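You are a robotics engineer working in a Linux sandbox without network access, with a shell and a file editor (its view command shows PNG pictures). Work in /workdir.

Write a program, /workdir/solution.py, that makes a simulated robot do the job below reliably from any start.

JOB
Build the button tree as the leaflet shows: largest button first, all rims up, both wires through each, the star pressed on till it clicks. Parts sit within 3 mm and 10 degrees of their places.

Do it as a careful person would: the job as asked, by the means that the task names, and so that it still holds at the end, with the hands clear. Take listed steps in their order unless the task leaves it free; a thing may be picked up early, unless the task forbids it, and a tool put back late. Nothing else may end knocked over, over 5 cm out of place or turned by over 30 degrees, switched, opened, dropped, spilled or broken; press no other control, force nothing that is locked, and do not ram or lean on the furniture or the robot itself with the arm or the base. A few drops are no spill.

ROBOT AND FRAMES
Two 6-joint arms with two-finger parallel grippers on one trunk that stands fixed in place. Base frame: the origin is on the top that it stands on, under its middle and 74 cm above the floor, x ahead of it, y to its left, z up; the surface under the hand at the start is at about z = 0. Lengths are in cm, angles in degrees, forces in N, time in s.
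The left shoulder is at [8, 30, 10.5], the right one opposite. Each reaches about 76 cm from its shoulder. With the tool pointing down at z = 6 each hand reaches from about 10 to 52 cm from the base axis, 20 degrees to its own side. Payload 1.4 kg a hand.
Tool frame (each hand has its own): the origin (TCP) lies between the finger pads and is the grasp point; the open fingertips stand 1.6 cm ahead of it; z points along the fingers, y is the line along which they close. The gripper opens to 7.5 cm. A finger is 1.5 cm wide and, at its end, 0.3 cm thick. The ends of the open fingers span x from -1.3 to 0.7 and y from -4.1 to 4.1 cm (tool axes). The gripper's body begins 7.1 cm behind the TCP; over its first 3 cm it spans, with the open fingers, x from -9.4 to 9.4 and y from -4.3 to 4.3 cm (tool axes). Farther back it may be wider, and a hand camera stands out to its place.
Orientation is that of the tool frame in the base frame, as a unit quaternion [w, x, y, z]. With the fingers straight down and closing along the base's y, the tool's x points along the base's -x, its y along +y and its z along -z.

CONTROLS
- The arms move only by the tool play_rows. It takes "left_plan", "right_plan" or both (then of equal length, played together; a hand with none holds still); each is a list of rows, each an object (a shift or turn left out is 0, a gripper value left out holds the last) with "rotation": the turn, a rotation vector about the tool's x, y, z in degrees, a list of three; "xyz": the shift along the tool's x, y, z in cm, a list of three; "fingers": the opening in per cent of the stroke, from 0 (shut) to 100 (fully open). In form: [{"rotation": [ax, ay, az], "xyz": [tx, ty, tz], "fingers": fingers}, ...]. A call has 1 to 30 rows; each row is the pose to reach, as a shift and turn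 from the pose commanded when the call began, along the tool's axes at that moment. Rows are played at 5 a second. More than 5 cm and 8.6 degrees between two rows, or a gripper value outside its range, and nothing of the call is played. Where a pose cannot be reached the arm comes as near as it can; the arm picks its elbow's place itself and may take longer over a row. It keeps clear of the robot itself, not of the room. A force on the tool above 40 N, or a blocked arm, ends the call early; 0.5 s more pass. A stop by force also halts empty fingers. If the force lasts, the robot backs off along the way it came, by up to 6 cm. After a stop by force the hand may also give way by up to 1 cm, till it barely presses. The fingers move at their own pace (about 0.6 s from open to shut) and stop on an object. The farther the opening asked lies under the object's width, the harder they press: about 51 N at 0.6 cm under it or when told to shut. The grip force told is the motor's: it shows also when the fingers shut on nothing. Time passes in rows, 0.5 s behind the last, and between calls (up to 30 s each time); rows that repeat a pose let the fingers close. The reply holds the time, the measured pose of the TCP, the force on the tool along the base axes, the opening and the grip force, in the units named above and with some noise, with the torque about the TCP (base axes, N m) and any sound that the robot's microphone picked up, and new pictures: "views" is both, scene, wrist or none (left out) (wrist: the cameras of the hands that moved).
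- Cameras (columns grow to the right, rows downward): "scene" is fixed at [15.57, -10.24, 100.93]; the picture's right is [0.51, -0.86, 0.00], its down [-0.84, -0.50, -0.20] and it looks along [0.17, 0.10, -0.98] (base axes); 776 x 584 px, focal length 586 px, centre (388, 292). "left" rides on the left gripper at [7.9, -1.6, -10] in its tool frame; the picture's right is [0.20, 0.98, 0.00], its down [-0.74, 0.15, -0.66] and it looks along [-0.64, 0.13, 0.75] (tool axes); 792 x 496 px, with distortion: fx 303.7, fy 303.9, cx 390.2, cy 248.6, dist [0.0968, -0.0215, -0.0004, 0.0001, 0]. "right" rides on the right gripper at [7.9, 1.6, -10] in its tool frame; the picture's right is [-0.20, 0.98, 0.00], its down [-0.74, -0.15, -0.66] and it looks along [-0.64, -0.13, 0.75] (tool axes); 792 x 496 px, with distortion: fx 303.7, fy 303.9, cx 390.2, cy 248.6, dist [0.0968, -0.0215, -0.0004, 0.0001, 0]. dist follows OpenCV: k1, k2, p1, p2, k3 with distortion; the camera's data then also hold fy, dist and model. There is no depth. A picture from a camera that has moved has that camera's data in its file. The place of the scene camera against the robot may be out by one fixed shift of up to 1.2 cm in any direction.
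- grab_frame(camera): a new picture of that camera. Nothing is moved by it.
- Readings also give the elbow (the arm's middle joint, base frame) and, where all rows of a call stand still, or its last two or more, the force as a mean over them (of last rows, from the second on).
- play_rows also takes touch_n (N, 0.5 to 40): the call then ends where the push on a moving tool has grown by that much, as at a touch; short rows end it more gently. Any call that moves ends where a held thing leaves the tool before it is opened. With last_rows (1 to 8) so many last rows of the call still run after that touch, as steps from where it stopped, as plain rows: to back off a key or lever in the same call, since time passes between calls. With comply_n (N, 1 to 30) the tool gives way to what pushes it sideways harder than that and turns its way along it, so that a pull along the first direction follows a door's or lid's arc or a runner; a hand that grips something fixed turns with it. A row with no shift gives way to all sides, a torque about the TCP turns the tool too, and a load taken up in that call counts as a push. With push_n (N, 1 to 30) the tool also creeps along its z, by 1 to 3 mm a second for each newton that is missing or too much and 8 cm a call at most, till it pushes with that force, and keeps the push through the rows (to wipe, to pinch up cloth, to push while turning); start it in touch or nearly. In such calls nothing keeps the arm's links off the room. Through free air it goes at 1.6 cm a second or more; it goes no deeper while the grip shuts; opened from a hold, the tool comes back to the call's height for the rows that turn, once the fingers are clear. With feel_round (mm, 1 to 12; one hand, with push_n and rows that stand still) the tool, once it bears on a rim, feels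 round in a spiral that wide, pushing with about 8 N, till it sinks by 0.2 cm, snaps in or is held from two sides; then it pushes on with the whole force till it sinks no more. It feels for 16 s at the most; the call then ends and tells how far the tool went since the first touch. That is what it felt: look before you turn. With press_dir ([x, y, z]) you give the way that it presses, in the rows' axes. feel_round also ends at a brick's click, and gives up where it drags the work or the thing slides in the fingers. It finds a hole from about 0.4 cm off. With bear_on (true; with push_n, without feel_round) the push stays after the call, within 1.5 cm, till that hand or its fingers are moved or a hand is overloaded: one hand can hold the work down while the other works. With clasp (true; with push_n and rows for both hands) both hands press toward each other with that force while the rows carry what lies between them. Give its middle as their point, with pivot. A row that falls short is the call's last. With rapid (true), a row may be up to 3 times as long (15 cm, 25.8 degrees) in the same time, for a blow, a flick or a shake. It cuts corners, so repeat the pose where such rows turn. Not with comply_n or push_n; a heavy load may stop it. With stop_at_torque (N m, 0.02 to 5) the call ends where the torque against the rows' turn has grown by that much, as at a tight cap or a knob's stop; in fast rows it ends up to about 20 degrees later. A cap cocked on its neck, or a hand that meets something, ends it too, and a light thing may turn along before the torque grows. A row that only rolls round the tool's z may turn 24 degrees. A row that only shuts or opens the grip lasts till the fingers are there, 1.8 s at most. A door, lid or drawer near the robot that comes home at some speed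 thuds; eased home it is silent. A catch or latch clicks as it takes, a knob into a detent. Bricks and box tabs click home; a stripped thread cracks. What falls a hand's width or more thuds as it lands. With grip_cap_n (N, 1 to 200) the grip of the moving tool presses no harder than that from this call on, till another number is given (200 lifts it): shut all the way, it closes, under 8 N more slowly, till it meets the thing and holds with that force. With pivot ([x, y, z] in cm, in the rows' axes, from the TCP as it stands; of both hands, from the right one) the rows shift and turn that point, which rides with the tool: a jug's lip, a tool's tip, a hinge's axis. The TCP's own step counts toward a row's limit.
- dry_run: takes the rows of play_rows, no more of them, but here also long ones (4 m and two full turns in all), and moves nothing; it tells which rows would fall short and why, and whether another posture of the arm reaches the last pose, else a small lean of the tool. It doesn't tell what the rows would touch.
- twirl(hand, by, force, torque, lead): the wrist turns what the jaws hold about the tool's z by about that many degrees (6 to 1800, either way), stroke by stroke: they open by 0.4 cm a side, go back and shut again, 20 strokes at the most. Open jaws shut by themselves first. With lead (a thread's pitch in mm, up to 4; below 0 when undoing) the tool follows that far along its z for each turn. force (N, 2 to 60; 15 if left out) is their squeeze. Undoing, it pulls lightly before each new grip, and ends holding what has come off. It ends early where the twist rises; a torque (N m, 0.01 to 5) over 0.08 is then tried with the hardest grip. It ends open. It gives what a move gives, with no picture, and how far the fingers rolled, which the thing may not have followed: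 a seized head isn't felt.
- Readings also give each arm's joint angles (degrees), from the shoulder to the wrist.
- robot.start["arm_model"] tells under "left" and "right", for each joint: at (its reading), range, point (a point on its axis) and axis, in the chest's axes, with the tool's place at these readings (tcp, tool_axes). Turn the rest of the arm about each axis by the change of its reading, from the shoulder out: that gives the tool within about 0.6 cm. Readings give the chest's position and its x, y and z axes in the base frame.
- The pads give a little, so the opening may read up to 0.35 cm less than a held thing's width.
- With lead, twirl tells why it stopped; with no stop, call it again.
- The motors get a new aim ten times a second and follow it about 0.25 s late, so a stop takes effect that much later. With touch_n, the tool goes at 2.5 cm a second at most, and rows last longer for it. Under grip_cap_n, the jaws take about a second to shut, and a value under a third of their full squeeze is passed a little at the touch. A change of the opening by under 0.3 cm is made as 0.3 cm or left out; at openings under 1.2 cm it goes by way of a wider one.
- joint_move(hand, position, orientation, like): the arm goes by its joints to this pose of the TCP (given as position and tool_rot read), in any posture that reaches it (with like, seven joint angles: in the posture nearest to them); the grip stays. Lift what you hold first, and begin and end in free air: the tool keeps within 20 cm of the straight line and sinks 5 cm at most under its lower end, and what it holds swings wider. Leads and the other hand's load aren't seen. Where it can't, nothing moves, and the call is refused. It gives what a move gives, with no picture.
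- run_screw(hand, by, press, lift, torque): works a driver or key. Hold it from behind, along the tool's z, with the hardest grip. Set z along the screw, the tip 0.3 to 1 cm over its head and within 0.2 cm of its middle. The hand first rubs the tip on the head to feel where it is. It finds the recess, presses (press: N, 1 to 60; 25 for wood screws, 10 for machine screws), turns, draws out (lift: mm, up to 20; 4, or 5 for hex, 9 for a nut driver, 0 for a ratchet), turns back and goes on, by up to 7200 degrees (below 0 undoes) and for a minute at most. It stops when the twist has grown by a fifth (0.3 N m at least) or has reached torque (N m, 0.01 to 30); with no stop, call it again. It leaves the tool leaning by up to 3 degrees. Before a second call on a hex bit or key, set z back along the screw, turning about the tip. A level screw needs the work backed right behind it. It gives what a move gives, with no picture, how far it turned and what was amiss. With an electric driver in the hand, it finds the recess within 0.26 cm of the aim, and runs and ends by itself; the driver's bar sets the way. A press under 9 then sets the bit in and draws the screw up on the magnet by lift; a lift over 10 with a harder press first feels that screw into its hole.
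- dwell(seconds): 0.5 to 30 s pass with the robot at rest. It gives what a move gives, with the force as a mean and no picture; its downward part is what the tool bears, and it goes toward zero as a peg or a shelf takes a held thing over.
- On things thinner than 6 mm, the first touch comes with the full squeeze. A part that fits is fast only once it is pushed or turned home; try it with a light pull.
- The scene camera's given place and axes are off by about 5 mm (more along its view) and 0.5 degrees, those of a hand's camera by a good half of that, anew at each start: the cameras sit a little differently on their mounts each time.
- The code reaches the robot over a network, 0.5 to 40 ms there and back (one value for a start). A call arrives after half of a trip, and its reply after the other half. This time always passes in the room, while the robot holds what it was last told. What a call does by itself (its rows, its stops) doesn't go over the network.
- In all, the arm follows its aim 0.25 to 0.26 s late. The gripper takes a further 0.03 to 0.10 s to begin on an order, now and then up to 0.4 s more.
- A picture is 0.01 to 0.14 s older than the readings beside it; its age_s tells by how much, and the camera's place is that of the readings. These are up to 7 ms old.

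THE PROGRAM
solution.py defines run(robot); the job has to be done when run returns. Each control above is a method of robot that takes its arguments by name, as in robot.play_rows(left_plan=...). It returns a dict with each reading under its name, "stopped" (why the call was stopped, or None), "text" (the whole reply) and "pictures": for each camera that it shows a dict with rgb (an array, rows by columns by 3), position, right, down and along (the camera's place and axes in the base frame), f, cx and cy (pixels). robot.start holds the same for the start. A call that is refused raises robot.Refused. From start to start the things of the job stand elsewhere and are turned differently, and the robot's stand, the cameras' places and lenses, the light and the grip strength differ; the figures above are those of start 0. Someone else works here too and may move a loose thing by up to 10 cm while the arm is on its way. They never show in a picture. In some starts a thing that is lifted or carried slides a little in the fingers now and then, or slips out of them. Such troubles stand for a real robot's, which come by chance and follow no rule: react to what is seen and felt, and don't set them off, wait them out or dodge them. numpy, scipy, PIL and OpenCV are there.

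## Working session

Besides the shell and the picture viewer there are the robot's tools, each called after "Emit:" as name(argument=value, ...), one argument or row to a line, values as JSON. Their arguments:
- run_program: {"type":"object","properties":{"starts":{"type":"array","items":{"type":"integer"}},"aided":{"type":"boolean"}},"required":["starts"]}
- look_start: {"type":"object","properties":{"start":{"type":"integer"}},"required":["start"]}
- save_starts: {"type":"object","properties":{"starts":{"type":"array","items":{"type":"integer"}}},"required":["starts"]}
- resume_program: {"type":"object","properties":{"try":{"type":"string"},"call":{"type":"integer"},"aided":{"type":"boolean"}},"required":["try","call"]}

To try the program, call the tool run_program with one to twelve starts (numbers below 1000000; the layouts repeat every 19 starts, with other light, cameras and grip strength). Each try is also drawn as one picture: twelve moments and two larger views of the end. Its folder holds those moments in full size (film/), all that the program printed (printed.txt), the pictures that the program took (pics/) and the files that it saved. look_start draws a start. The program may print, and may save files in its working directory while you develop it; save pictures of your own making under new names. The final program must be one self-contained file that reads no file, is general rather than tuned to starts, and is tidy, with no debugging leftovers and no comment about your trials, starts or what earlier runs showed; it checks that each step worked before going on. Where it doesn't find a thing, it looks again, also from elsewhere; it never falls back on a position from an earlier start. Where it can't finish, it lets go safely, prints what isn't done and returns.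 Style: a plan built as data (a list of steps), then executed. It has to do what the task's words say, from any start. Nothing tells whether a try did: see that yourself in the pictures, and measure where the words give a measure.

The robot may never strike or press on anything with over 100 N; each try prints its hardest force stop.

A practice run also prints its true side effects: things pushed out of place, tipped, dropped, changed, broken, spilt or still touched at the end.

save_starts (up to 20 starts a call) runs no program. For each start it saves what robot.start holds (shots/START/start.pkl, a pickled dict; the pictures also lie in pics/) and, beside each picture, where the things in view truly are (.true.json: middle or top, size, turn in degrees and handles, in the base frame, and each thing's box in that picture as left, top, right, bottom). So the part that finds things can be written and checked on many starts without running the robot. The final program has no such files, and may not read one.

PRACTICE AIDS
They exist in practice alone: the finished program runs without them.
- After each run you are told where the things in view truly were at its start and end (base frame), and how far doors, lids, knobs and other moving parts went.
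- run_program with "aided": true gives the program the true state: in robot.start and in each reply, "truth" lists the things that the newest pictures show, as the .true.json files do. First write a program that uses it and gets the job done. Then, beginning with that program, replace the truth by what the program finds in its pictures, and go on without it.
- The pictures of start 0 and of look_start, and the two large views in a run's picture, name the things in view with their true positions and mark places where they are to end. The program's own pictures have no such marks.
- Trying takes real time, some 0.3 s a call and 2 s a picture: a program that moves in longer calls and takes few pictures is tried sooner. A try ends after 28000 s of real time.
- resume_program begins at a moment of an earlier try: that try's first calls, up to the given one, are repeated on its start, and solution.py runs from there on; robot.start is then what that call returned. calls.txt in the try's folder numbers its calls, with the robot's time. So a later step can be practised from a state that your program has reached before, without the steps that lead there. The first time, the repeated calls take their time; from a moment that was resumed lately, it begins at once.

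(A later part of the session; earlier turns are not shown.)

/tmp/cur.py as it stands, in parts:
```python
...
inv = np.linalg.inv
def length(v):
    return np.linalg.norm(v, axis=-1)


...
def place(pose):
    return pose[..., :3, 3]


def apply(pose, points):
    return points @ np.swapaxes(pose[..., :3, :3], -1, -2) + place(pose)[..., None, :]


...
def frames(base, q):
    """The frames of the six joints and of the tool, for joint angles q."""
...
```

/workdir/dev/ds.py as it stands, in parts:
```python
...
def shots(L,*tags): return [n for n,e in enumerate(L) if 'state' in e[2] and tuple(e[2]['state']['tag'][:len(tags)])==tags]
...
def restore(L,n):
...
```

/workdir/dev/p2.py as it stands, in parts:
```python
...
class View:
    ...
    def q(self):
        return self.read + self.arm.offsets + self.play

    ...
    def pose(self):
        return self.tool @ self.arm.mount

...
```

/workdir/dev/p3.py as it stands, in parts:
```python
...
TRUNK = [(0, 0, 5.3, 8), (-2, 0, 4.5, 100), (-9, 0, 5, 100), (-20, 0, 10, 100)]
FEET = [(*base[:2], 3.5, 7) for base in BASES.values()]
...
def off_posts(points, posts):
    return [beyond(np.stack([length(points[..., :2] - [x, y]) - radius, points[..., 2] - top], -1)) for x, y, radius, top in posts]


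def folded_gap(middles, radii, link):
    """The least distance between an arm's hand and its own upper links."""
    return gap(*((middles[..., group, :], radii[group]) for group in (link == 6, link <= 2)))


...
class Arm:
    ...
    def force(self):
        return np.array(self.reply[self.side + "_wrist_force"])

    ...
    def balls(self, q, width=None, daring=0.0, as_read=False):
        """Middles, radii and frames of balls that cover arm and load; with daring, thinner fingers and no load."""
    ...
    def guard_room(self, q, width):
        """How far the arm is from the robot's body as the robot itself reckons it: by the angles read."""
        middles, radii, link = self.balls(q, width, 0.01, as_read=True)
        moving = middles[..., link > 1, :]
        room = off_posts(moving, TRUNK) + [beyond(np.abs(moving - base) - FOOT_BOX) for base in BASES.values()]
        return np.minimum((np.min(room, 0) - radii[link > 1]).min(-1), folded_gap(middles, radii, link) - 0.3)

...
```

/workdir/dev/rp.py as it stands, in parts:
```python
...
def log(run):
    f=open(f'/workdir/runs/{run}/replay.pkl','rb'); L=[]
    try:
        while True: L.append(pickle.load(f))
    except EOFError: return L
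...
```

Emit:
run_program(
  starts=[11,13,12,4,2,3],
  aided=true,
)

```text
start 11: the program ran to its end; ended at 223 s after 86 calls; force stops 3, the hardest at 52 N; side effects: none; picture: runs/021_start11/film.png
truly, at the start (base frame, cm): tree stand middle [32.6, 10.9, 6.4], turned 144.0 degrees; coat button middle [25.7, -24.1, 0.4], turned 51.0 degrees; coat button middle [20.3, -12.8, 0.4], turned 160.0 degrees; coat button middle [17.0, 36.5, 0.4], turned -67.0 degrees; coat button middle [9.3, -3.4, 0.4], turned -59.0 degrees; coat button middle [16.1, 17.3, 0.4], turned -28.0 degrees; coat button middle [22.8, -2.6, 0.4], turned -76.0 degrees; coat button middle [35.1, -5.6, 0.4], turned -17.0 degrees; tree star middle [3.0, -16.1, 0.9], turned -178.0 degrees; stock box middle [56.5, -32.5, 4.1], turned -90.0 degrees; stock box middle [56.5, 39.5, 4.1], turned -90.0 degrees; leaflet middle [51.8, 2.8, 13.3], turned -91.0 degrees; stock box middle [56.5, -52.5, 4.1], turned -90.0 degrees
truly, at the end (base frame, cm): tree stand middle [32.6, 10.9, 6.4], turned 144.0 degrees; coat button middle [25.7, -24.1, 0.4], turned 51.0 degrees; coat button middle [20.3, -12.8, 0.4], turned 160.0 degrees; coat button middle [17.0, 36.5, 0.4], turned -67.0 degrees; coat button middle [9.3, -3.4, 0.4], turned -59.0 degrees; coat button middle [22.8, -2.6, 0.4], turned -76.0 degrees; coat button middle [35.1, -5.6, 0.4], turned -17.0 degrees; tree star middle [3.0, -16.1, 0.9], turned -178.0 degrees; stock box middle [56.5, 39.5, 4.1], turned -90.0 degrees; stock box middle [56.5, -32.5, 4.1], turned -90.0 degrees; stock box middle [56.5, -52.5, 4.1], turned -90.0 degrees; leaflet middle [51.8, 2.8, 13.3], turned -91.0 degrees
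star: the right arm was stopped: out of reach
star: the right arm was stopped: out of reach
star: the right arm was stopped: out of reach
star: the right arm was stopped: out of reach
star: the right arm was stopped: out of reach
star: the right arm was stopped: stopped in row 1 (right hand): the force on the tool passed its limit at 46 N (the readings are from after the stop) (hand on the robot's body); the commanded pose is now the measured one
star: the right arm was stopped: out of reach
star: the right arm was stopped: stopped in row 1 (right hand): the force on the tool passed its limit at 47 N (the readings are from after the stop) (hand on the robot's body); the commanded pose is now the measured one
star: the right arm was stopped: out of reach
star: the right arm was stopped: stopped in row 1 (right hand): the force on the tool passed its limit at 52 N (the readings are from after the stop) (hand on the robot's body); the commanded pose is now the measured one
Not done: star

start 13: the program ran to its end; ended at 92 s after 58 calls; force stops 0; side effects: bt star is still touched; picture: runs/021_start13/film.png
truly, at the start (base frame, cm): tree stand middle [39.8, 2.2, 6.4], turned -79.0 degrees; coat button middle [47.1, -26.0, 0.4], turned -135.0 degrees; coat button middle [31.4, 14.9, 0.4], turned -72.0 degrees; coat button middle [45.8, 28.2, 0.4], turned -7.0 degrees; coat button middle [31.2, -14.5, 0.4], turned -83.0 degrees; coat button middle [18.8, 16.7, 0.4], turned 138.0 degrees; coat button middle [29.3, -5.2, 0.4], turned -89.0 degrees; coat button middle [46.2, 21.7, 0.4], turned 13.0 degrees; tree star middle [18.8, -22.0, 0.9], turned 145.0 degrees; stock box middle [66.5, -32.5, 4.1], turned -90.0 degrees; stock box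 middle [66.5, 39.5, 4.1], turned -90.0 degrees; leaflet middle [63.9, 4.2, 13.3], turned -89.0 degrees; stock box middle [66.5, -52.5, 4.1], turned -90.0 degrees
truly, at the end (base frame, cm): tree stand middle [39.8, 2.2, 6.4], turned -79.0 degrees; coat button middle [47.1, -26.0, 0.4], turned -135.0 degrees; coat button middle [31.4, 14.9, 0.4], turned -72.0 degrees; coat button middle [45.8, 28.2, 0.4], turned -7.0 degrees; coat button middle [31.2, -14.5, 0.4], turned -83.0 degrees; coat button middle [18.8, 16.7, 0.4], turned 138.0 degrees; coat button middle [29.3, -5.2, 0.4], turned -89.0 degrees; coat button middle [46.2, 21.7, 0.4], turned 13.0 degrees; tree star middle [21.1, -2.2, 11.8], turned 159.0 degrees; leaflet middle [63.9, 4.2, 13.3], turned -89.0 degrees
The button tree is built.

start 12: the program ran to its end; ended at 152 s after 84 calls; force stops 0; side effects: bt star is still touched; picture: runs/021_start12/film.png
truly, at the start (base frame, cm): tree stand middle [18.1, 5.0, 6.4], turned -16.0 degrees; coat button middle [32.0, -24.4, 0.4], turned 61.0 degrees; coat button middle [30.4, 14.3, 0.4], turned 38.0 degrees; coat button middle [36.9, 37.5, 0.4], turned 57.0 degrees; coat button middle [21.5, -4.9, 0.4], turned -2.0 degrees; coat button middle [27.4, 24.0, 0.4], turned -30.0 degrees; coat button middle [31.7, 0.0, 0.4], turned 48.0 degrees; coat button middle [38.0, 22.8, 0.4], turned -156.0 degrees; tree star middle [15.4, -7.9, 0.9], turned -1.0 degrees; stock box middle [61.5, -27.5, 4.1], turned -90.0 degrees; leaflet middle [56.2, 8.7, 13.3], turned -88.0 degrees; stock box middle [61.5, 44.5, 4.1], turned -90.0 degrees; stock box middle [61.5, -47.5, 4.1], turned -90.0 degrees
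truly, at the end (base frame, cm): tree stand middle [18.1, 5.0, 6.4], turned -16.0 degrees; coat button middle [32.0, -24.4, 0.4], turned 61.0 degrees; coat button middle [30.4, 14.3, 0.4], turned 38.0 degrees; coat button middle [36.9, 37.5, 0.4], turned 57.0 degrees; coat button middle [21.5, -4.9, 0.4], turned -2.0 degrees; coat button middle [27.4, 24.0, 0.4], turned -30.0 degrees; coat button middle [31.7, 0.0, 0.4], turned 48.0 degrees; coat button middle [38.0, 22.8, 0.4], turned -156.0 degrees; tree star middle [27.9, -8.1, 13.9], turned 146.0 degrees; leaflet middle [56.2, 8.7, 13.3], turned -88.0 degrees; stock box middle [61.5, -27.5, 4.1], turned -90.0 degrees
star: the right arm was stopped: stopped in row 18 (right hand): the held thing left the tool; the commanded pose is now the measured one
The button tree is built.

start 4: the program ran to its end; ended at 105 s after 62 calls; force stops 0; side effects: bt star is still touched; picture: runs/021_start4/film.png
truly, at the start (base frame, cm): tree stand middle [39.6, 7.8, 6.4], turned -139.0 degrees; coat button middle [35.9, -20.3, 0.4], turned 74.0 degrees; coat button middle [15.7, 6.7, 0.4], turned 10.0 degrees; coat button middle [32.0, 23.9, 0.4], turned 73.0 degrees; coat button middle [32.9, -3.7, 0.4], turned -19.0 degrees; coat button middle [19.1, -0.4, 0.4], turned 57.0 degrees; coat button middle [24.3, 3.3, 0.4], turned -6.0 degrees; tree star middle [23.7, -11.7, 0.9], turned -166.0 degrees; stock box middle [61.5, 34.5, 4.1], turned -90.0 degrees; stock box middle [61.5, -37.5, 4.1], turned -90.0 degrees; leaflet middle [59.6, -1.1, 13.3], turned -88.0 degrees; stock box middle [61.5, -57.5, 4.1], turned -90.0 degrees; gable panel middle [40.4, 70.4, 4.4], turned -90.0 degrees
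truly, at the end (base frame, cm): tree stand middle [39.6, 7.8, 6.4], turned -139.0 degrees; coat button middle [35.9, -20.3, 0.4], turned 74.0 degrees; coat button middle [15.7, 6.7, 0.4], turned 10.0 degrees; coat button middle [32.0, 23.9, 0.4], turned 73.0 degrees; coat button middle [32.9, -3.7, 0.4], turned -19.0 degrees; coat button middle [19.1, -0.4, 0.4], turned 57.0 degrees; coat button middle [24.3, 3.3, 0.4], turned -6.0 degrees; tree star middle [25.6, 4.8, 13.8], turned -6.0 degrees; leaflet middle [59.6, -1.1, 13.3], turned -88.0 degrees; stock box middle [61.5, 34.5, 4.1], turned -90.0 degrees
The button tree is built.

start 2: the program ran to its end; ended at 109 s after 66 calls; force stops 0; side effects: bt star is still touched; picture: runs/021_start2/film.png
truly, at the start (base frame, cm): tree stand middle [39.3, 5.4, 6.4], turned -69.0 degrees; coat button middle [38.2, -18.9, 0.4], turned 150.0 degrees; coat button middle [33.0, -7.3, 0.4], turned 97.0 degrees; coat button middle [42.3, 28.2, 0.4], turned 29.0 degrees; coat button middle [23.2, -2.7, 0.4], turned 107.0 degrees; coat button middle [23.2, 24.7, 0.4], turned -167.0 degrees; coat button middle [45.7, -11.8, 0.4], turned 18.0 degrees; coat button middle [14.4, 11.0, 0.4], turned 90.0 degrees; tree star middle [12.8, -21.5, 0.9], turned -13.0 degrees; stock box middle [66.5, 34.5, 4.1], turned -90.0 degrees; stock box middle [66.5, -37.5, 4.1], turned -90.0 degrees; leaflet middle [62.4, -4.5, 13.3], turned -93.0 degrees; stock box middle [66.5, -57.5, 4.1], turned -90.0 degrees; gable panel middle [45.4, 70.4, 4.4], turned -90.0 degrees
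truly, at the end (base frame, cm): tree stand middle [39.3, 5.4, 6.4], turned -69.0 degrees; coat button middle [38.2, -18.9, 0.4], turned 150.0 degrees; coat button middle [42.3, 28.2, 0.4], turned 29.0 degrees; coat button middle [23.2, -2.7, 0.4], turned 107.0 degrees; coat button middle [23.2, 24.7, 0.4], turned -167.0 degrees; coat button middle [45.7, -11.8, 0.4], turned 18.0 degrees; coat button middle [14.4, 11.0, 0.4], turned 90.0 degrees; tree star middle [39.5, -23.8, 14.0], turned 14.0 degrees; leaflet middle [62.4, -4.5, 13.3], turned -93.0 degrees; stock box middle [66.5, -37.5, 4.1], turned -90.0 degrees; stock box middle [66.5, -57.5, 4.1], turned -90.0 degrees
The button tree is built.

start 3: the program ran to its end; ended at 109 s after 59 calls; force stops 0; side effects: bt star is still touched; picture: runs/021_start3/film.png
truly, at the start (base frame, cm): tree stand middle [14.1, 7.0, 6.4], turned -164.0 degrees; coat button middle [44.8, -20.9, 0.4], turned 151.0 degrees; coat button middle [31.6, 17.2, 0.4], turned 177.0 degrees; coat button middle [46.0, 23.8, 0.4], turned -67.0 degrees; coat button middle [31.9, -13.4, 0.4], turned 66.0 degrees; coat button middle [19.8, 16.8, 0.4], turned -5.0 degrees; coat button middle [32.8, -5.7, 0.4], turned 77.0 degrees; coat button middle [42.4, 9.9, 0.4], turned 12.0 degrees; tree star middle [22.0, -23.5, 0.9], turned 34.0 degrees; stock box middle [66.5, -32.5, 4.1], turned -90.0 degrees; stock box middle [66.5, 39.5, 4.1], turned -90.0 degrees; stock box middle [66.5, -52.5, 4.1], turned -90.0 degrees; leaflet middle [61.9, 0.7, 13.3], turned -93.0 degrees
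truly, at the end (base frame, cm): tree stand middle [14.1, 7.0, 6.4], turned -164.0 degrees; coat button middle [44.8, -20.9, 0.4], turned 151.0 degrees; coat button middle [31.6, 17.2, 0.4], turned 177.0 degrees; coat button middle [46.0, 23.8, 0.4], turned -67.0 degrees; coat button middle [31.9, -13.4, 0.4], turned 66.0 degrees; coat button middle [19.8, 16.8, 0.4], turned -5.0 degrees; coat button middle [42.4, 9.9, 0.4], turned 12.0 degrees; tree star middle [40.4, 18.4, 12.5], turned 177.0 degrees; leaflet middle [61.9, 0.7, 13.3], turned -93.0 degrees; stock box middle [66.5, 39.5, 4.1], turned -90.0 degrees
The button tree is built.
```

```bash
cd /workdir; cat runs/021_start11/say.txt | cut -c1-260; cat runs/021_start12/say.txt | cut -c1-220 | tail -22
```

```text
[110s #0-46 cpu41.5] survey depth 38.0
  left [ 0.63 -0.01 -1.03  5.86  2.15  0.04 -0.44 -0.1   0.19]
  right [ 1.31  0.21  0.2   4.27 -0.24 -0.81  0.44  0.11  0.  ]
  stand: e[ 0.16 -0.1 ] z-0.00 yaw e36
  5.8 cm button: e[ 0.81 -0.08] z0.00 yaw e-0
  5.3 cm button: e[ 0.69 -0.19] z0.00 yaw e1
  4.8 cm button: e[-0.35 -0.26] z0.00 yaw e67
  4.3 cm button: e[ 0.46 -0.44] z0.00 yaw e1
  3.8 cm button: e[ 0.08 -0.32] z0.00 yaw e2
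  3.2 cm button: e[ 0.46 -0.31] z0.00 yaw e76
  2.6 cm button: e[0.49 0.07] z0.00 yaw e1
  star: e[ 0.81 -1.59] z1.52 yaw e1
[110s #46-46 cpu0.5] pin_stand stand: e[ 0.12 -0.12] z-0.00 yaw e1 n11
[145s #53] take TROUBLE the right arm was stopped: out of reach
[145s #53] fetch TROUBLE the right arm was stopped: out of reach
[145s #53-53 cpu0.0] recover 
[145s #53-53 cpu0.5] pin_stand stand: e[ 0.13 -0.1 ] z-0.00 yaw e1 n11
[151s #55] take TROUBLE the right arm was stopped: out of reach
[151s #55] fetch TROUBLE the right arm was stopped: out of reach
[151s #55-55 cpu0.0] recover 
[151s #55-55 cpu0.5] pin_stand stand: e[ 0.13 -0.09] z-0.00 yaw e1 n11
[153s #56] take TROUBLE the right arm was stopped: out of reach
[153s #56] fetch TROUBLE the right arm was stopped: out of reach
[153s #56-56 cpu0.0] recover 
[153s #56-56 cpu0.5] pin_stand stand: e[ 0.14 -0.08] z-0.00 yaw e1 n11
[159s #57] take TROUBLE the right arm was stopped: out of reach
[159s #57] fetch TROUBLE the right arm was stopped: out of reach
[159s #57-57 cpu0.0] recover 
[168s #62] take TROUBLE the right arm was stopped: out of reach
[168s #62] fetch TROUBLE the right arm was stopped: out of reach
[168s #62-62 cpu0.0] recover 
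[168s #62-62 cpu0.5] pin_stand stand: e[ 0.14 -0.07] z-0.00 yaw e1 n11
[180s #67] take TROUBLE the right arm was stopped: stopped in row 1 (right hand): the force on the tool passed its limit at 46 N (the readings are from after the stop) (hand on the robot's body); the commanded pose is now the measured one
[180s #67] fetch TROUBLE the right arm was stopped: stopped in row 1 (right hand): the force on the tool passed its limit at 46 N (the readings are from after the stop) (hand on the robot's body); the commanded pose is now the measured one
[180s #67-67 cpu0.0] recover 
[190s #72] take TROUBLE the right arm was stopped: out of reach
[190s #72] fetch TROUBLE the right arm was stopped: out of reach
[190s #72-72 cpu0.0] recover 
[200s #76] take TROUBLE the right arm was stopped: stopped in row 1 (right hand): the force on the tool passed its limit at 47 N (the readings are from after the stop) (hand on the robot's body); the commanded pose is now the measured one
[200s #76] fetch TROUBLE the right arm was stopped: stopped in row 1 (right hand): the force on the tool passed its limit at 47 N (the readings are from after the stop) (hand on the robot's body); the commanded pose is now the measured one
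[200s #76-76 cpu0.0] recover 
[210s #81] take TROUBLE the right arm was stopped: out of reach
[210s #81] fetch TROUBLE the right arm was stopped: out of reach
[210s #81-81 cpu0.0] recover 
[210s #81-81 cpu0.5] pin_stand stand: e[ 0.14 -0.08] z-0.00 yaw e1 n11
[219s #85] take TROUBLE the right arm was stopped: stopped in row 1 (right hand): the force on the tool passed its limit at 52 N (the readings are from after the stop) (hand on the robot's body); the commanded pose is now the measured one
[219s #85] fetch TROUBLE the right arm was stopped: stopped in row 1 (right hand): the force on the tool passed its limit at 52 N (the readings are from after the stop) (hand on the robot's body); the commanded pose is now the measured one
[219s #85-85 cpu0.0] recover 
[223s #85-86 cpu0.0] give_up 
end t 223.3 calls 86 cpu 57.370285033
[73s #34-34 cpu1.4] meeting [   6.67   15.55    3.72    0.96 1200.    178.  ]
[79s #35] hand_over TROUBLE the right arm was stopped: stopped in row 18 (right hand): the held thing left the tool; the commanded pose is now the measured one
[79s #35] fetch TROUBLE the right arm was stopped: stopped in row 18 (right hand): the held thing left the tool; the commanded pose is now the measured one
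[80s #35-36 cpu0.0] recover 
[80s #36-36 cpu0.3] pin_stand stand: e[ 0.27 -0.13] z-0.00 yaw e1 n5
[111s #48-48 cpu0.3] pin_stand stand: e[ 0.21 -0.14] z-0.00 yaw e0 n6
[119s #48-57 cpu0.2] close_in star right cost 4.6 w 2.39 at [25.23 15.62  2.14] tilt 16 q [ 68.  49. -34.  61.  -8.  30.] star: e[-0.09  0.12] z1.65 yaw e2 F [1.8 4.2 3.2]
[121s #58-58 cpu0.3] pin_stand stand: e[ 0.22 -0.13] z-0.00 yaw e0 n6
[121s #59-59 cpu0.0] feel_load True seen 0.76 hold [ 0.51 -0.08  0.58] w 2.39 tilt 106.0 star: e[ 0.12 -0.08] z6.41 yaw e-9 truth (array([26.6, 16.8,  5.7]), 136.0, 102)
[121s #58-59 cpu0.1] inspect relief [0. 6.] above False
[121s #59-59 cpu1.4] meeting [   6.29   35.76    4.17    0.86 1200.    556.  ]
[127s #61-61 cpu0.0] feel_load True seen 0.82 hold [ 0.56 -0.11  0.57] w 2.39 tilt 55.3 star: e[0.52 0.08] z12.17 yaw e2 truth (array([35. , -1.7, 13.3]), 163.0, 54)
[130s #59-64 cpu2.0] hand_over 
[130s #65-65 cpu0.0] feel_load True seen 0.87 hold [ 0.57 -0.15  0.6 ] w 2.39 tilt 52.9 star: e[0.47 0.12] z12.25 yaw e0 truth (array([35. , -1.7, 13.4]), 163.0, 54)
[130s #64-65 cpu0.1] inspect relief [0. 6.] above False
[130s #65-65 cpu1.4] meeting [   8.45   25.7     4.2     0.57 1200.    329.  ]
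[138s #68-68 cpu0.0] feel_load True seen 0.86 hold [ 0.59 -0.14  0.58] w 2.38 tilt 54.1 star: e[0.27 0.12] z13.16 yaw e0 truth (array([27.9, -7.8, 14.3]), 149.0, 55)
[149s #71-81 cpu0.5] close_in star left cost 8.5 w 0.75 at [28.42 -6.47 14.89] tilt 54 q [-40.  15.   9.  34. -48. -39.] star: e[0.23 0.26] z12.90 yaw e3 F [-2.4  1.8  0.9]
[152s #65-83 cpu2.2] hand_over 
[152s #84-84 cpu0.0] feel_load True seen 0.80 hold [0.81 0.04 4.01] w 0.75 tilt 57.2 star: e[ 0.09 -0.76] z12.85 yaw e0 truth (array([27.9, -8.1, 13.9]), 146.0, 56)
[152s #83-84 cpu0.1] inspect relief [6. 0.] above True
end t 152.1 calls 84 cpu 36.713675883
```

View /workdir/runs/021_start11/film.png

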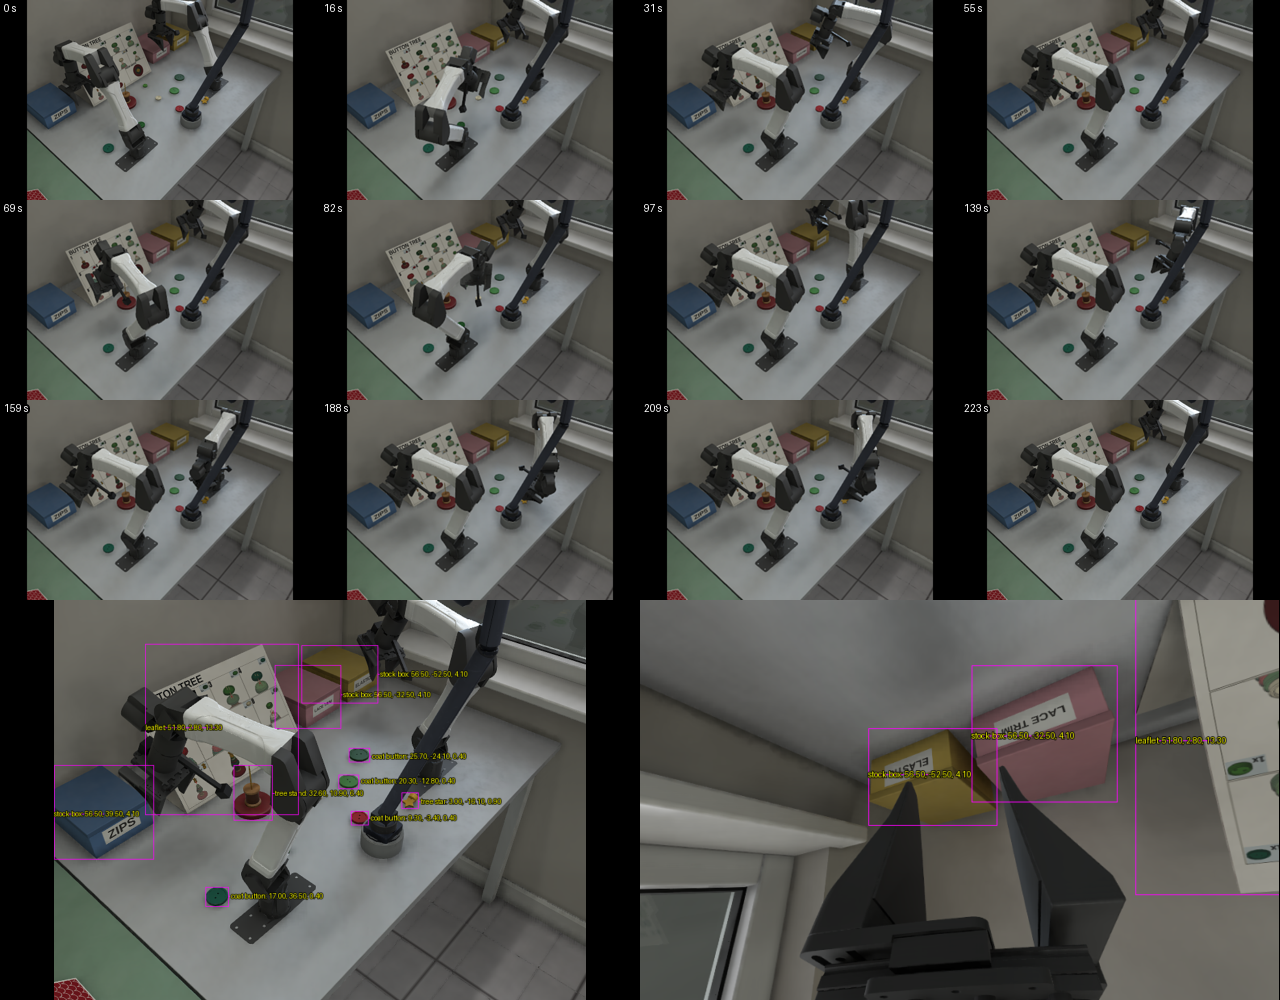

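```bash
cd /workdir/dev; export OMP_NUM_THREADS=1; cat oor.py ds.py; python3 oor.py '021_start11' | cut -c1-400; cat body4.py x_dry.py
```

```text
from ds import *
for r in runs(*sys.argv[1:]):
    L=log(r)
    for n,e in enumerate(L):
        if e[0]=='play_rows' and ('out of reach' in e[2]['text']):
            side=list(e[1])[0].split('_')[0]; k=[j for j in range(n) if 'state' in L[j][2]][-1]
            txt=e[2]['text']; i=txt.find('out of reach')
            print(r,n,side,len(e[1][side+'_plan']),L[k][2]['state']['tag'][:3],np.array(e[2][side+'_joint angles']),np.array(e[2][side+'_position']),repr(txt[max(0,i-40):i+130]))
# snapshots with the present code: from ds import *
from dv import *
from rp import log
import rp,glob,os
class Stub:
    def __init__(s,L): s.L=L; s.start=L[0][2]; s.n=0
    def grab_frame(s,camera):
        while s.L[s.n][0]!='grab_frame' or s.L[s.n][1]['camera']!=camera: s.n+=1
        s.n+=1; return s.L[s.n-1][2]
def key(p): return round(2*p.radius,1) if isinstance(p,Button) else 'tree '+p.name
def shots(L,*tags): return [n for n,e in enumerate(L) if 'state' in e[2] and tuple(e[2]['state']['tag'][:len(tags)])==tags]
def step(b,n):
    b.robot.n=n; S=b.robot.L[n][2]['state']
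    for a in b.arms: a.reply=S['arms'][a.side]['reply']; a.aim=S['arms'][a.side]['aim']
def restore(L,n):
    b=Builder(Stub(L)); S=L[n][2]['state']; step(b,n); b.depth=S['depth']; b.stand.pose=S['stand']; P={key(p):p for p in b.loose}
    for k,p in P.items():
        if k in S['loose']: p.pose,p.distance=S['loose'][k]; p.fallen,p.lost_at,p.reliefs=S.get('more',{}).get(k,(False,None,[0,.035]))
        else:
            b.loose.remove(p)
            b.stand.stack(p)
    for a in b.arms:
        A=S['arms'][a.side]; a.set_errors(A['errors']); a.mount,a.hold,a.load=A['mount'],A['hold'],P.get(A['load'])
    return b
def truth(L,n,p):
    t=L[n][2]['truths'].get(key(p)); return t and (np.array(t['centre']),t['yaw'],t['tilt'])
def runs(*pats): return [os.path.basename(r) for p in pats for r in sorted(glob.glob('/workdir/runs/'+p))]
M=types.SimpleNamespace(apply=apply,edges=edges)
def show(*a,**k): return rp.draw(M,*a,**k)
021_start11 53 right 1 ['view_of', 'survey', 'carry_out'] [136.1 -33.3   0.  143.3  57.1 101.5 -47.6] [ -0.18 -15.04   6.67] "lbow: [15.02, -38.69, 32.61]\nright hand out of reach, approached as far as the arm can: row 1 (row 1: the arm would meet the robot's body; short by 0.5 cm and 2.0 degrees"
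021_start11 55 right 22 ['view_of', 'survey', 'carry_out'] [136.  -32.9   0.  143.4  57.9 100.4 -47.4] [ -0.09 -15.53   6.41] "elbow: [14.9, -38.59, 32.66]\nright hand out of reach, approached as far as the arm can: row 1 (row 1: the arm would meet the robot's body; short by 0.3 cm and 1.0 degrees"
021_start11 56 right 7 ['view_of', 'survey', 'carry_out'] [135.  -24.8   0.  140.1  59.  100.7 -48.2] [ -0.13 -14.94   6.11] "elbow: [12.41, -36.41, 34.5]\nright hand out of reach, approached as far as the arm can: row 5 (row 5: the arm would meet the robot's body; short by 0.2 cm and 5.0 degrees"
021_start11 57 right 22 ['view_of', 'survey', 'carry_out'] [ 99.9 -25.3   0.  135.7  67.8  92.6  34.9] [  2.06 -17.6    7.21] "elbow: [7.61, -39.11, 34.39]\nright hand out of reach, approached as far as the arm can: row 21 (row 21: the arm would meet the robot's body; short by 0.7 cm and 3.0 degre"
021_start11 62 right 1 ['view_of', 'survey', 'carry_out'] [134.7 -20.4   0.  137.4  61.5 100.5 -46.5] [ -0.12 -15.     6.26] "elbow: [11.09, -35.1, 35.21]\nright hand out of reach, approached as far as the arm can: row 1 (row 1: the arm would meet the robot's body; short by 0.6 cm and 2.0 degrees"
021_start11 72 right 1 ['view_of', 'survey', 'carry_out'] [134.2 -20.9   0.  137.4  61.2 100.1 -46.6] [ -0.12 -14.99   6.27] "elbow: [11.19, -35.3, 35.19]\nright hand out of reach, approached as far as the arm can: row 1 (row 1: the arm would meet the robot's body; short by 0.7 cm and 2.0 degrees"
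021_start11 81 right 1 ['view_of', 'survey', 'carry_out'] [135.2 -19.2   0.  136.9  61.6 100.3 -46.4] [ -0.37 -15.03   6.12] "_elbow: [10.71, -34.7, 35.4]\nright hand out of reach, approached as far as the arm can: row 1 (row 1: the arm would meet the robot's body; short by 0.8 cm and 3.0 degrees"
from body import *
F,Cc=data()
b=Bench(Stub(log('018_start2'))); A={a.side:a for a in b.arms}
def prep(S):
    q=np.array([s[1] for s in S]); sg=np.array([1 if s[0]=='left' else -1 for s in S])
    return q*np.c_[sg,sg**2,sg**2,sg**2,sg,sg]
a=A['left']; QF,QC=prep(F),prep(Cc)
def others(q):
    m,r,l=a.balls(q,7.5); o=b.other(a); mo,ro,lo=o.balls(o.rest,7.5)
    be=lambda px,py,rad,top:(lambda be,ab:(np.where((be>0)&(ab>0),np.hypot(be,ab),np.maximum(be,ab))-r)[:,l>1].min(1))(np.hypot(m[...,0]-px,m[...,1]-py)-rad,m[...,2]-top)
    return np.min([be(*p) for p in FIXED_POSTS[:4]],0),gap((m,r),(mo,ro)),gap((m[:,l==6],r[l==6]),(m[:,l<=1],r[l<=1]))
Q=np.vstack([QC,QF]); y=np.r_[np.ones(len(QC)),-np.ones(len(QF))]
m,r,l=a.balls(Q,7.5)
def box(c,h,sel):
    d=np.abs(m[:,sel]-c)-h; return (length(np.maximum(d,0))+np.minimum(d.max(-1),0)-r[sel]).min(1)
t,o,s=others(Q); own=np.minimum(s,box([6,30,0],[4,11,6],l==6)); oth=box([6,-30,0],[4,11,6],l>1)
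k=(y>0)&(own>1)&(oth>1); print('left',k.sum(),'trunk',np.sort(t[k]).round(1)); print('oth foot hits',np.sort(oth[(y>0)&(oth<=1)]).round(1),'free',np.sort(oth[y<0])[:10])
j=k&(t>.8); print(np.c_[Q[j].round(),place(forward(a.base,Q[j])),t[j],o[j],own[j]])

# practice only: maps the controller's body check
import pickle,re
def run(robot):
    b=Bench(robot); b.depth=70; b.stand.pose=shift([200,0,0]); out=[]
    rng=np.random.default_rng(int(abs(robot.start['left_position'][2])*1000))
    for a in b.arms: a.travel([a.rest])
    for k in range(900):
        a=b.arms[k%2]; s=np.sign(a.base[1])
        while True:
            n=400
            P=shift(rng.uniform([-6,-28,1.5],[26,48,30 if k%6<2 else 12],(n,3))*[1,s,1]); 
            yaw=bearing(place(P)-a.base)+rng.normal(0,60,n)
            P=P@hand(yaw,rng.uniform(-40,70,n))@turn(Z,rng.normal(0,40,n))
            q=inverse(a.base,P); q=q[a.slack(q)>2]
            c=b.clearance(a,q,7.5)
            far=b.clearance(a,inverse(a.base,shift([0,0,0])@forward(a.base,q)),7.5)
            m,r,l=a.balls(q,7.5); low=(m[...,2]-r)[:,l>1].min(1)
            q=q[(c<3.2)&(c>-1.5)&(low>-1)&(c<low+1-1e-6)]
            if len(q): break
        goal=q[0]
        # a roomy pose near the goal to come from
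        near=goal+rng.normal(0,14,(300,6)); near=near[a.slack(near)>2]; c=b.clearance(a,near,7.5); near=near[c>4.5]
        if not len(near): continue
        near=near[length(near-goal).argmin()]
        way=b.find_way(a,near)
        if way is None: continue
        C=[a.aim]+way; dense=np.vstack([sweep(u,v,1) for u,v in zip(C,C[1:])])
        aims=np.vstack([dense[np.linspace(0,len(dense)-1,15).astype(int)[1:]],np.linspace(near,goal,17)[1:]])
        steps=inv(forward(a.base,a.aim))@forward(a.base,aims)
        rows=[{"xyz":place(t).tolist(),"rotation":rotvec(t).tolist()} for t in steps]
        w=float(rng.choice([100,100,50,20])); rows[0]['fingers']=w
        try: o=robot.dry_run(**{a.side+'_plan':rows})
        except robot.Refused as e: o={'text':'refused '+str(e)}
        out.append((a.side,aims,w,o['text']))
    pickle.dump((out,{a.side:a.read for a in b.arms}),open('dry.pkl','wb'))
```

```bash
cd /workdir/dev; export OMP_NUM_THREADS=1; cat > /tmp/q1.py <<'E'
import sys; sys.path.insert(0,'/workdir/dev')
from ds import *
L=log('021_start11')
G=shots(L)
for n in range(52,87):
    e=L[n]
    if e[0]!='play_rows' or 'right_plan' not in e[1]: 
        print(n,e[0], e[2]['state']['tag'][:3] if 'state' in e[2] else ''); continue
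    k=[j for j in G if j<n][-1]; b=restore(L,k); a=b.arms[1]; a.reply=e[2]
    m,r,l=a.balls(a.q,None,0.01)
    mv=m[l>1]
    print(n,len(e[1]['right_plan']),'q',a.q.round(),'tcp',place(a.pose).round(1),'w',a.width,'fold %.1f'%folded_gap(m,r,l),'feet %.1f'%(np.min(off_posts(mv,FEET),0)-r[l>1]).min(),'trunk %.1f'%(np.min(off_posts(mv,TRUNK),0)-r[l>1]).min(),'guard %.1f'%a.guard_room(a.q,None),'F',a.force.round(),'STOP' if e[2]['stopped'] else '', 'OOR' if 'out of reach' in e[2]['text'] else '')
E
python3 /tmp/q1.py; ls ../runs/021_start11/film ../runs/021_start11/pics | head -60 | tr '\n' ' '
```

```text
52 1 q [137. -31.  53.  61. -12. -48.] tcp [  3.1 -16.7   6.4] w 6.12 fold -0.9 feet 4.6 trunk 7.3 guard 1.6 F [-5.  6. 11.]  
53 1 q [137. -33.  54.  61. -12. -49.] tcp [  3.1 -16.7   6.3] w 6.12 fold -1.1 feet 4.4 trunk 7.5 guard 1.6 F [-5.  6. 11.]  OOR
54 play_rows 
55 22 q [137. -33.  54.  62. -11. -48.] tcp [  3.2 -17.2   6.1] w 4.94 fold -0.9 feet 4.6 trunk 8.3 guard 1.6 F [-4.  4.  5.]  OOR
56 7 q [136. -25.  51.  63. -11. -49.] tcp [  3.1 -16.6   6. ] w 6.16 fold -0.2 feet 5.1 trunk 6.6 guard 1.5 F [-3.  6.  5.]  OOR
57 22 q [101. -25.  46.  72.  -3.  34.] tcp [  4.5 -20.    7.2] w 4.98 fold 1.5 feet 4.9 trunk 4.6 guard -0.2 F [0. 0. 3.]  OOR
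58 22 q [132. -19.  42.  68.  -8. -40.] tcp [  2.1 -16.2   8. ] w 6.16 fold 2.8 feet 7.4 trunk 4.6 guard 2.3 F [ 1. -0.  1.]  
59 3 q [135. -15.  45.  67. -10. -46.] tcp [  2.9 -16.7   6.1] w 6.16 fold 1.2 feet 6.3 trunk 4.7 guard 1.8 F [-1.  1.  1.]  
60 2 q [135. -15.  46.  66. -10. -47.] tcp [  3.  -16.6   6.1] w 6.16 fold 1.1 feet 6.3 trunk 4.9 guard 1.7 F [-2.  2.  0.]  
61 1 q [136. -20.  48.  65. -11. -48.] tcp [  3.1 -16.7   6.3] w 6.12 fold 0.5 feet 5.8 trunk 6.1 guard 1.5 F [-7.  4.  4.]  
62 1 q [135. -20.  48.  65. -11. -48.] tcp [  3.1 -16.7   6.3] w 6.12 fold 0.4 feet 5.8 trunk 6.2 guard 1.5 F [-8.  4.  6.]  OOR
63 play_rows 
64 22 q [ 99. -24.  46.  69.  -7.  34.] tcp [  5.8 -18.5   6.9] w 5.02 fold 1.9 feet 6.5 trunk 4.1 guard 1.3 F [-2.  3. 16.]  
65 4 q [100. -24.  47.  68.  -7.  34.] tcp [  5.7 -18.5   6.5] w 5.09 fold 1.6 feet 6.4 trunk 3.9 guard 1.2 F [ 6.  3. 31.]  
66 1 q [102. -18.  45.  69.  -9.  35.] tcp [  5.6 -18.5   6.1] w 5.09 fold 1.9 feet 6.5 trunk 2.3 guard 0.2 F [ 5.  6. 38.]  
67 1 q [103. -17.  44.  71.  -9.  35.] tcp [  5.6 -18.6   6.6] w 5.02 fold 2.4 feet 6.5 trunk 2.0 guard -0.0 F [-6.  6. 20.] STOP 
68 22 q [135. -24.  43.  64.  -8. -36.] tcp [  0.2 -16.    8.5] w 6.19 fold 3.3 feet 8.2 trunk 4.7 guard 2.8 F [-0. -0.  1.]  
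69 4 q [135. -15.  46.  66.  -9. -46.] tcp [  2.6 -16.8   5.7] w 6.19 fold 1.0 feet 6.0 trunk 4.9 guard 2.0 F [-2.  1.  1.]  
70 2 q [135. -15.  46.  66. -10. -47.] tcp [  2.9 -16.6   6. ] w 6.19 fold 1.1 feet 6.2 trunk 4.9 guard 1.7 F [-0.  1. -1.]  
71 1 q [135. -21.  48.  65. -10. -48.] tcp [  3.1 -16.7   6.3] w 6.16 fold 0.4 feet 5.8 trunk 6.2 guard 1.6 F [-6.  4.  0.]  
72 1 q [135. -21.  48.  65. -10. -48.] tcp [  3.1 -16.7   6.3] w 6.16 fold 0.4 feet 5.8 trunk 6.2 guard 1.6 F [-7.  4.  1.]  OOR
73 22 q [103. -26.  44.  70.  -5.  32.] tcp [  4.5 -18.1   8.2] w 4.98 fold 2.4 feet 7.0 trunk 3.8 guard 1.9 F [-0.  1.  0.]  
74 2 q [100. -24.  46.  69.  -5.  34.] tcp [  5.2 -18.4   7.1] w 4.94 fold 2.4 feet 6.4 trunk 4.0 guard 1.4 F [-2.  2. 15.]  
75 4 q [101. -24.  47.  68.  -6.  36.] tcp [  5.1 -18.5   6.5] w 4.98 fold 2.1 feet 6.2 trunk 3.9 guard 1.2 F [-1.  4. 34.]  
76 1 q [102. -20.  45.  70.  -7.  36.] tcp [  5.  -18.5   6.7] w 4.94 fold 2.6 feet 6.4 trunk 2.9 guard 0.8 F [-3.  6. 21.] STOP 
77 22 q [124. -29.  42.  65. -11. -33.] tcp [  3.9 -14.2  10.7] w 6.23 fold 3.7 feet 9.5 trunk 2.6 guard 1.1 F [-0.  1.  1.]  
78 6 q [135. -15.  46.  65. -10. -48.] tcp [  2.9 -16.6   5.8] w 6.23 fold 1.0 feet 6.0 trunk 4.9 guard 1.8 F [-2.  2.  2.]  
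79 2 q [136. -15.  46.  66. -10. -48.] tcp [  2.8 -16.7   6. ] w 6.23 fold 1.0 feet 6.2 trunk 4.9 guard 1.7 F [ 0.  2. -3.]  
80 1 q [136. -19.  48.  65. -11. -47.] tcp [  2.8 -16.7   6.2] w 6.19 fold 0.6 feet 5.9 trunk 5.9 guard 1.8 F [-4.  6. -1.]  
81 1 q [136. -19.  48.  65. -11. -48.] tcp [  2.9 -16.7   6.2] w 6.19 fold 0.5 feet 5.8 trunk 5.9 guard 1.7 F [-5.  5.  2.]  OOR
82 22 q [100. -24.  46.  70.  -5.  33.] tcp [  5.1 -18.7   7.2] w 5.02 fold 2.3 feet 6.2 trunk 4.1 guard 1.1 F [-1.  1.  6.]  
83 1 q [ 99. -24.  46.  69.  -5.  35.] tcp [  5.1 -18.6   7. ] w 4.98 fold 2.5 feet 6.2 trunk 4.2 guard 1.1 F [-2.  4. 18.]  
84 4 q [100. -23.  47.  68.  -6.  36.] tcp [  5.  -18.7   6.6] w 5.02 fold 2.2 feet 6.1 trunk 3.9 guard 1.0 F [ 1.  3. 32.]  
85 1 q [101. -21.  45.  70.  -7.  36.] tcp [  5.1 -18.5   6.8] w 4.98 fold 2.6 feet 6.4 trunk 3.1 guard 1.0 F [-4.  5. 21.] STOP 
86 17 q [-15. -24.  17.  69.  -1.   0.] tcp [ 29.3 -36.4  20.2] w 5.02 fold 3.7 feet 18.7 trunk 18.3 guard 3.4 F [-0.  1. -1.]  
../runs/021_start11/film: 00_0s.png 01_16s.png 02_31s.png 03_55s.png 04_69s.png 05_82s.png 06_97s.png 07_139s.png 08_159s.png 09_188s.png 10_209s.png 11_223s.png  ../runs/021_start11/pics: 000_left.json 000_left.png 000_right.json 000_right.png 000_scene.json 000_scene.png 004_left.json 004_left.png 006_left.json 006_left.png 009_left.json 009_left.png 011_left.json 011_left.png 014_left.json 014_left.png 018_right.json 018_right.png 020_right.json 020_right.png 023_right.json 023_right.png 025_right.json 025_right.png 028_right.json 028_right.png 034_left.json 034_left.png 038_left.json 038_left.png 041_left.json 041_left.png 043_left.json 043_left.png 046_left.json 046_left.png 050_right.json 050_right.png 053_right.json 053_right.png 055_right.json 055_right.png 058_right.json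 058_right.png 060_right.json 
```

```bash
cd /workdir/dev; cat mont.py; ls ../runs/021_start11/pics | grep png | tail -12 | tr '\n' ' '; python3 -c "
from PIL import Image
print(Image.open('/workdir/runs/021_start11/film/08_159s.png').size)"; R=../runs/021_start11; python3 mont.py /tmp/m.png 2 0.8 $R/film/08_159s.png $R/film/09_188s.png $R/pics/053_right.png $R/pics/060_right.png
```

```text
import sys
from PIL import Image
# usage: mont.py out cols scale [crop l,t,r,b] files...
a=sys.argv[1:]; out=a[0]; cols=int(a[1]); sc=float(a[2]); a=a[3:]; crop=None
if ',' in a[0]: crop=tuple(map(int,a[0].split(','))); a=a[1:]
ims=[Image.open(f).convert('RGB') for f in a]
if crop: ims=[i.crop(crop) for i in ims]
ims=[i.resize((int(i.width*sc),int(i.height*sc)),Image.BICUBIC) for i in ims]
w=max(i.width for i in ims); h=max(i.height for i in ims)
m=Image.new('RGB',(w*cols,h*((len(ims)+cols-1)//cols)))
for j,i in enumerate(ims): m.paste(i,((j%cols)*w,(j//cols)*h))
m.save(out)
025_right.png 028_right.png 034_left.png 038_left.png 041_left.png 043_left.png 046_left.png 050_right.png 053_right.png 055_right.png 058_right.png 060_right.png (640, 400)
```

View /tmp/m.png

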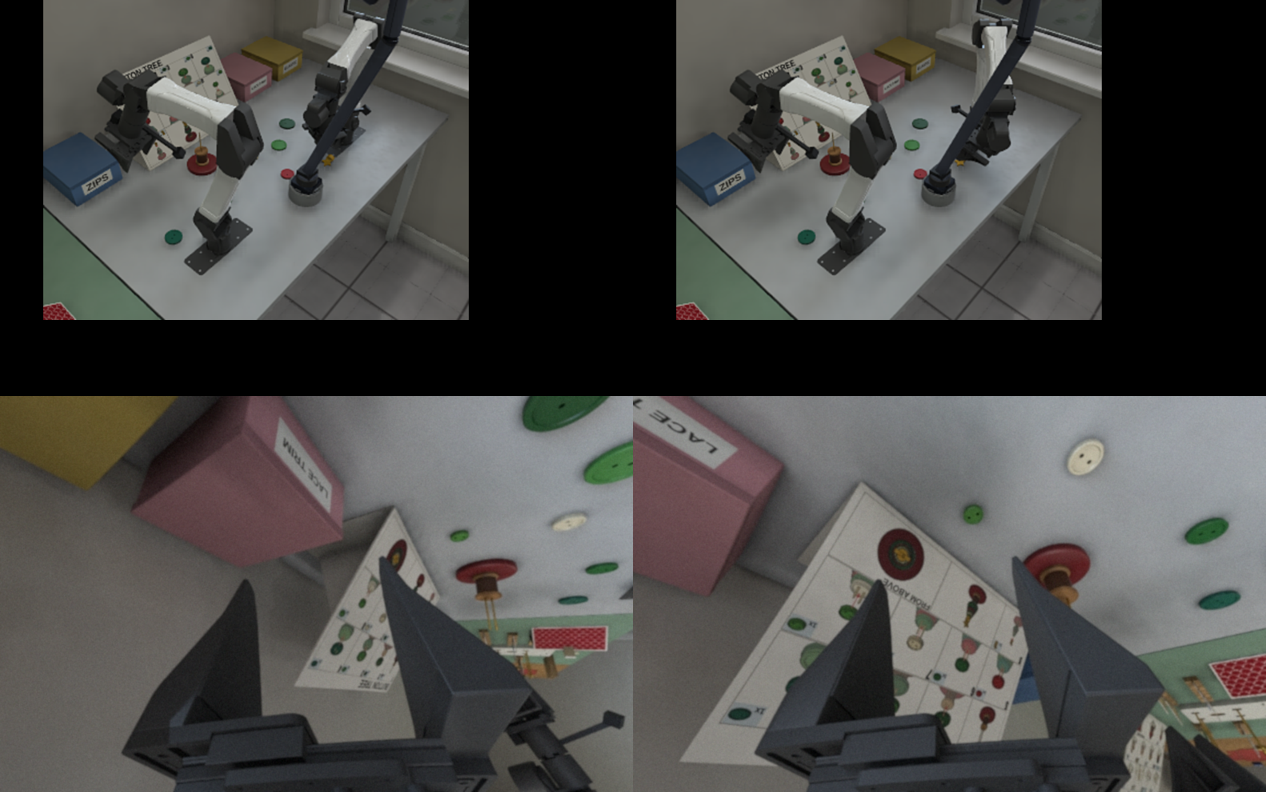

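```bash
cd /workdir/dev; export OMP_NUM_THREADS=1; cat > /tmp/q2.py <<'E'
import sys; sys.path.insert(0,'/workdir/dev')
from ds import *
L=log('021_start11')
G=shots(L)
for n in (64,65,66,74,82):
    e=L[n]
    k=[j for j in G if j<n][-1]; b=restore(L,k); a=b.arms[1]; a.reply=e[2]
    m,r,l=a.balls(a.q,None,0.01)
    print(n,a.q.round(),'F',a.force,'T',e[2]['right_wrist_torque'],'tcp',place(a.pose))
    F=a.force;T=np.array(e[2]['right_wrist_torque'])*100
    print(' line of action pt',place(a.pose)+np.cross(F,T)/(F@F), 'cam',place(a.pose@a.mount))
    if n==65:
        loc=apply(inv(a.pose),m)
        for i in np.argsort(length(m-[6,-30,10.5])-r)[:16]: print('  ',l[i],m[i],r[i],loc[i])
        print(frames(a.base,a.q)[:,:3,3])
E
python3 /tmp/q2.py
```

```text
64 [ 99. -24.  46.  69.  -7.  34.] F [-1.9  2.6 15.7] T [-0.36, -0.38, 0.16] tcp [  5.75 -18.49   6.92]
 line of action pt [  8.24 -20.57   7.56] cam [ -0.36 -25.45  15.97]
65 [100. -24.  47.  68.  -7.  34.] F [ 5.6  2.7 30.6] T [-0.61, -0.78, 0.18] tcp [  5.67 -18.47   6.46]
 line of action pt [  8.17 -20.49   6.18] cam [ -0.52 -25.4   15.48]
   1 [  8.1 -27.9  10.5] 4.3 [ 7.38 -6.54 -3.71]
   1 [  3.71 -28.11  10.5 ] 4.3 [ 9.36 -2.65 -4.29]
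   1 [  6.01 -30.16  15.01] 4.2 [10.04 -6.11 -8.47]
   1 [  6.11 -32.32  19.52] 4.2 [ 11.71  -7.63 -12.93]
   6 [ -0.66 -25.6   16.49] 1.9 [  8.5    1.61 -10.8 ]
   6 [  7.99 -20.35  13.01] 1.09 [ 0.4  -3.64 -6.2 ]
   6 [  9.35 -20.78  13.8 ] 1.19 [ 0.2  -5.14 -6.8 ]
   6 [  8.01 -20.22  10.8 ] 0.79 [ 0.4  -3.34 -4.  ]
   6 [  8.   -20.09   8.78] 0.49 [ 0.4  -3.04 -2.  ]
   6 [  7.09 -18.75  14.92] 2.2 [-0.8 -2.4 -8.2]
   6 [  0.63 -22.59  17.07] 1.3 [  5.2    1.61 -11.2 ]
   1 [  6.21 -34.48  24.03] 4.2 [ 13.38  -9.14 -17.39]
   6 [  8.06 -19.94   6.77] 0.29 [ 0.35 -2.79 -0.  ]
   6 [  8.15 -19.89   5.37] 0.21 [ 0.35 -2.69  1.4 ]
   6 [  2.58 -20.    17.94] 1.3 [  2.    0.8 -11.8]
   6 [  9.08 -17.89  13.17] 1.09 [-2.3  -3.64 -6.2 ]
[[  8.12 -30.42   0.07]
 [  7.76 -28.45  10.57]
 [  9.62 -38.84  34.77]
 [  5.24 -14.36  30.59]
 [  5.26 -14.51  23.19]
 [  5.26 -14.51  23.19]
 [  5.67 -18.47   6.46]]
66 [102. -18.  45.  69.  -9.  35.] F [ 4.8  6.1 38. ] T [-0.58, -1.09, 0.14] tcp [  5.56 -18.5    6.11]
 line of action pt [  8.37 -20.01   5.99] cam [ -0.79 -24.9   15.41]
74 [100. -24.  46.  69.  -5.  34.] F [-2.1  2.2 14.7] T [-0.31, -0.37, 0.08] tcp [  5.15 -18.42   7.06]
 line of action pt [  7.64 -20.36   7.71] cam [ -0.78 -25.27  16.32]
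82 [100. -24.  46.  70.  -5.  33.] F [-0.9  0.9  6. ] T [-0.15, -0.12, 0.06] tcp [  5.07 -18.69   7.2 ]
 line of action pt [  7.13 -20.94   7.85] cam [ -0.62 -25.61  16.56]
```

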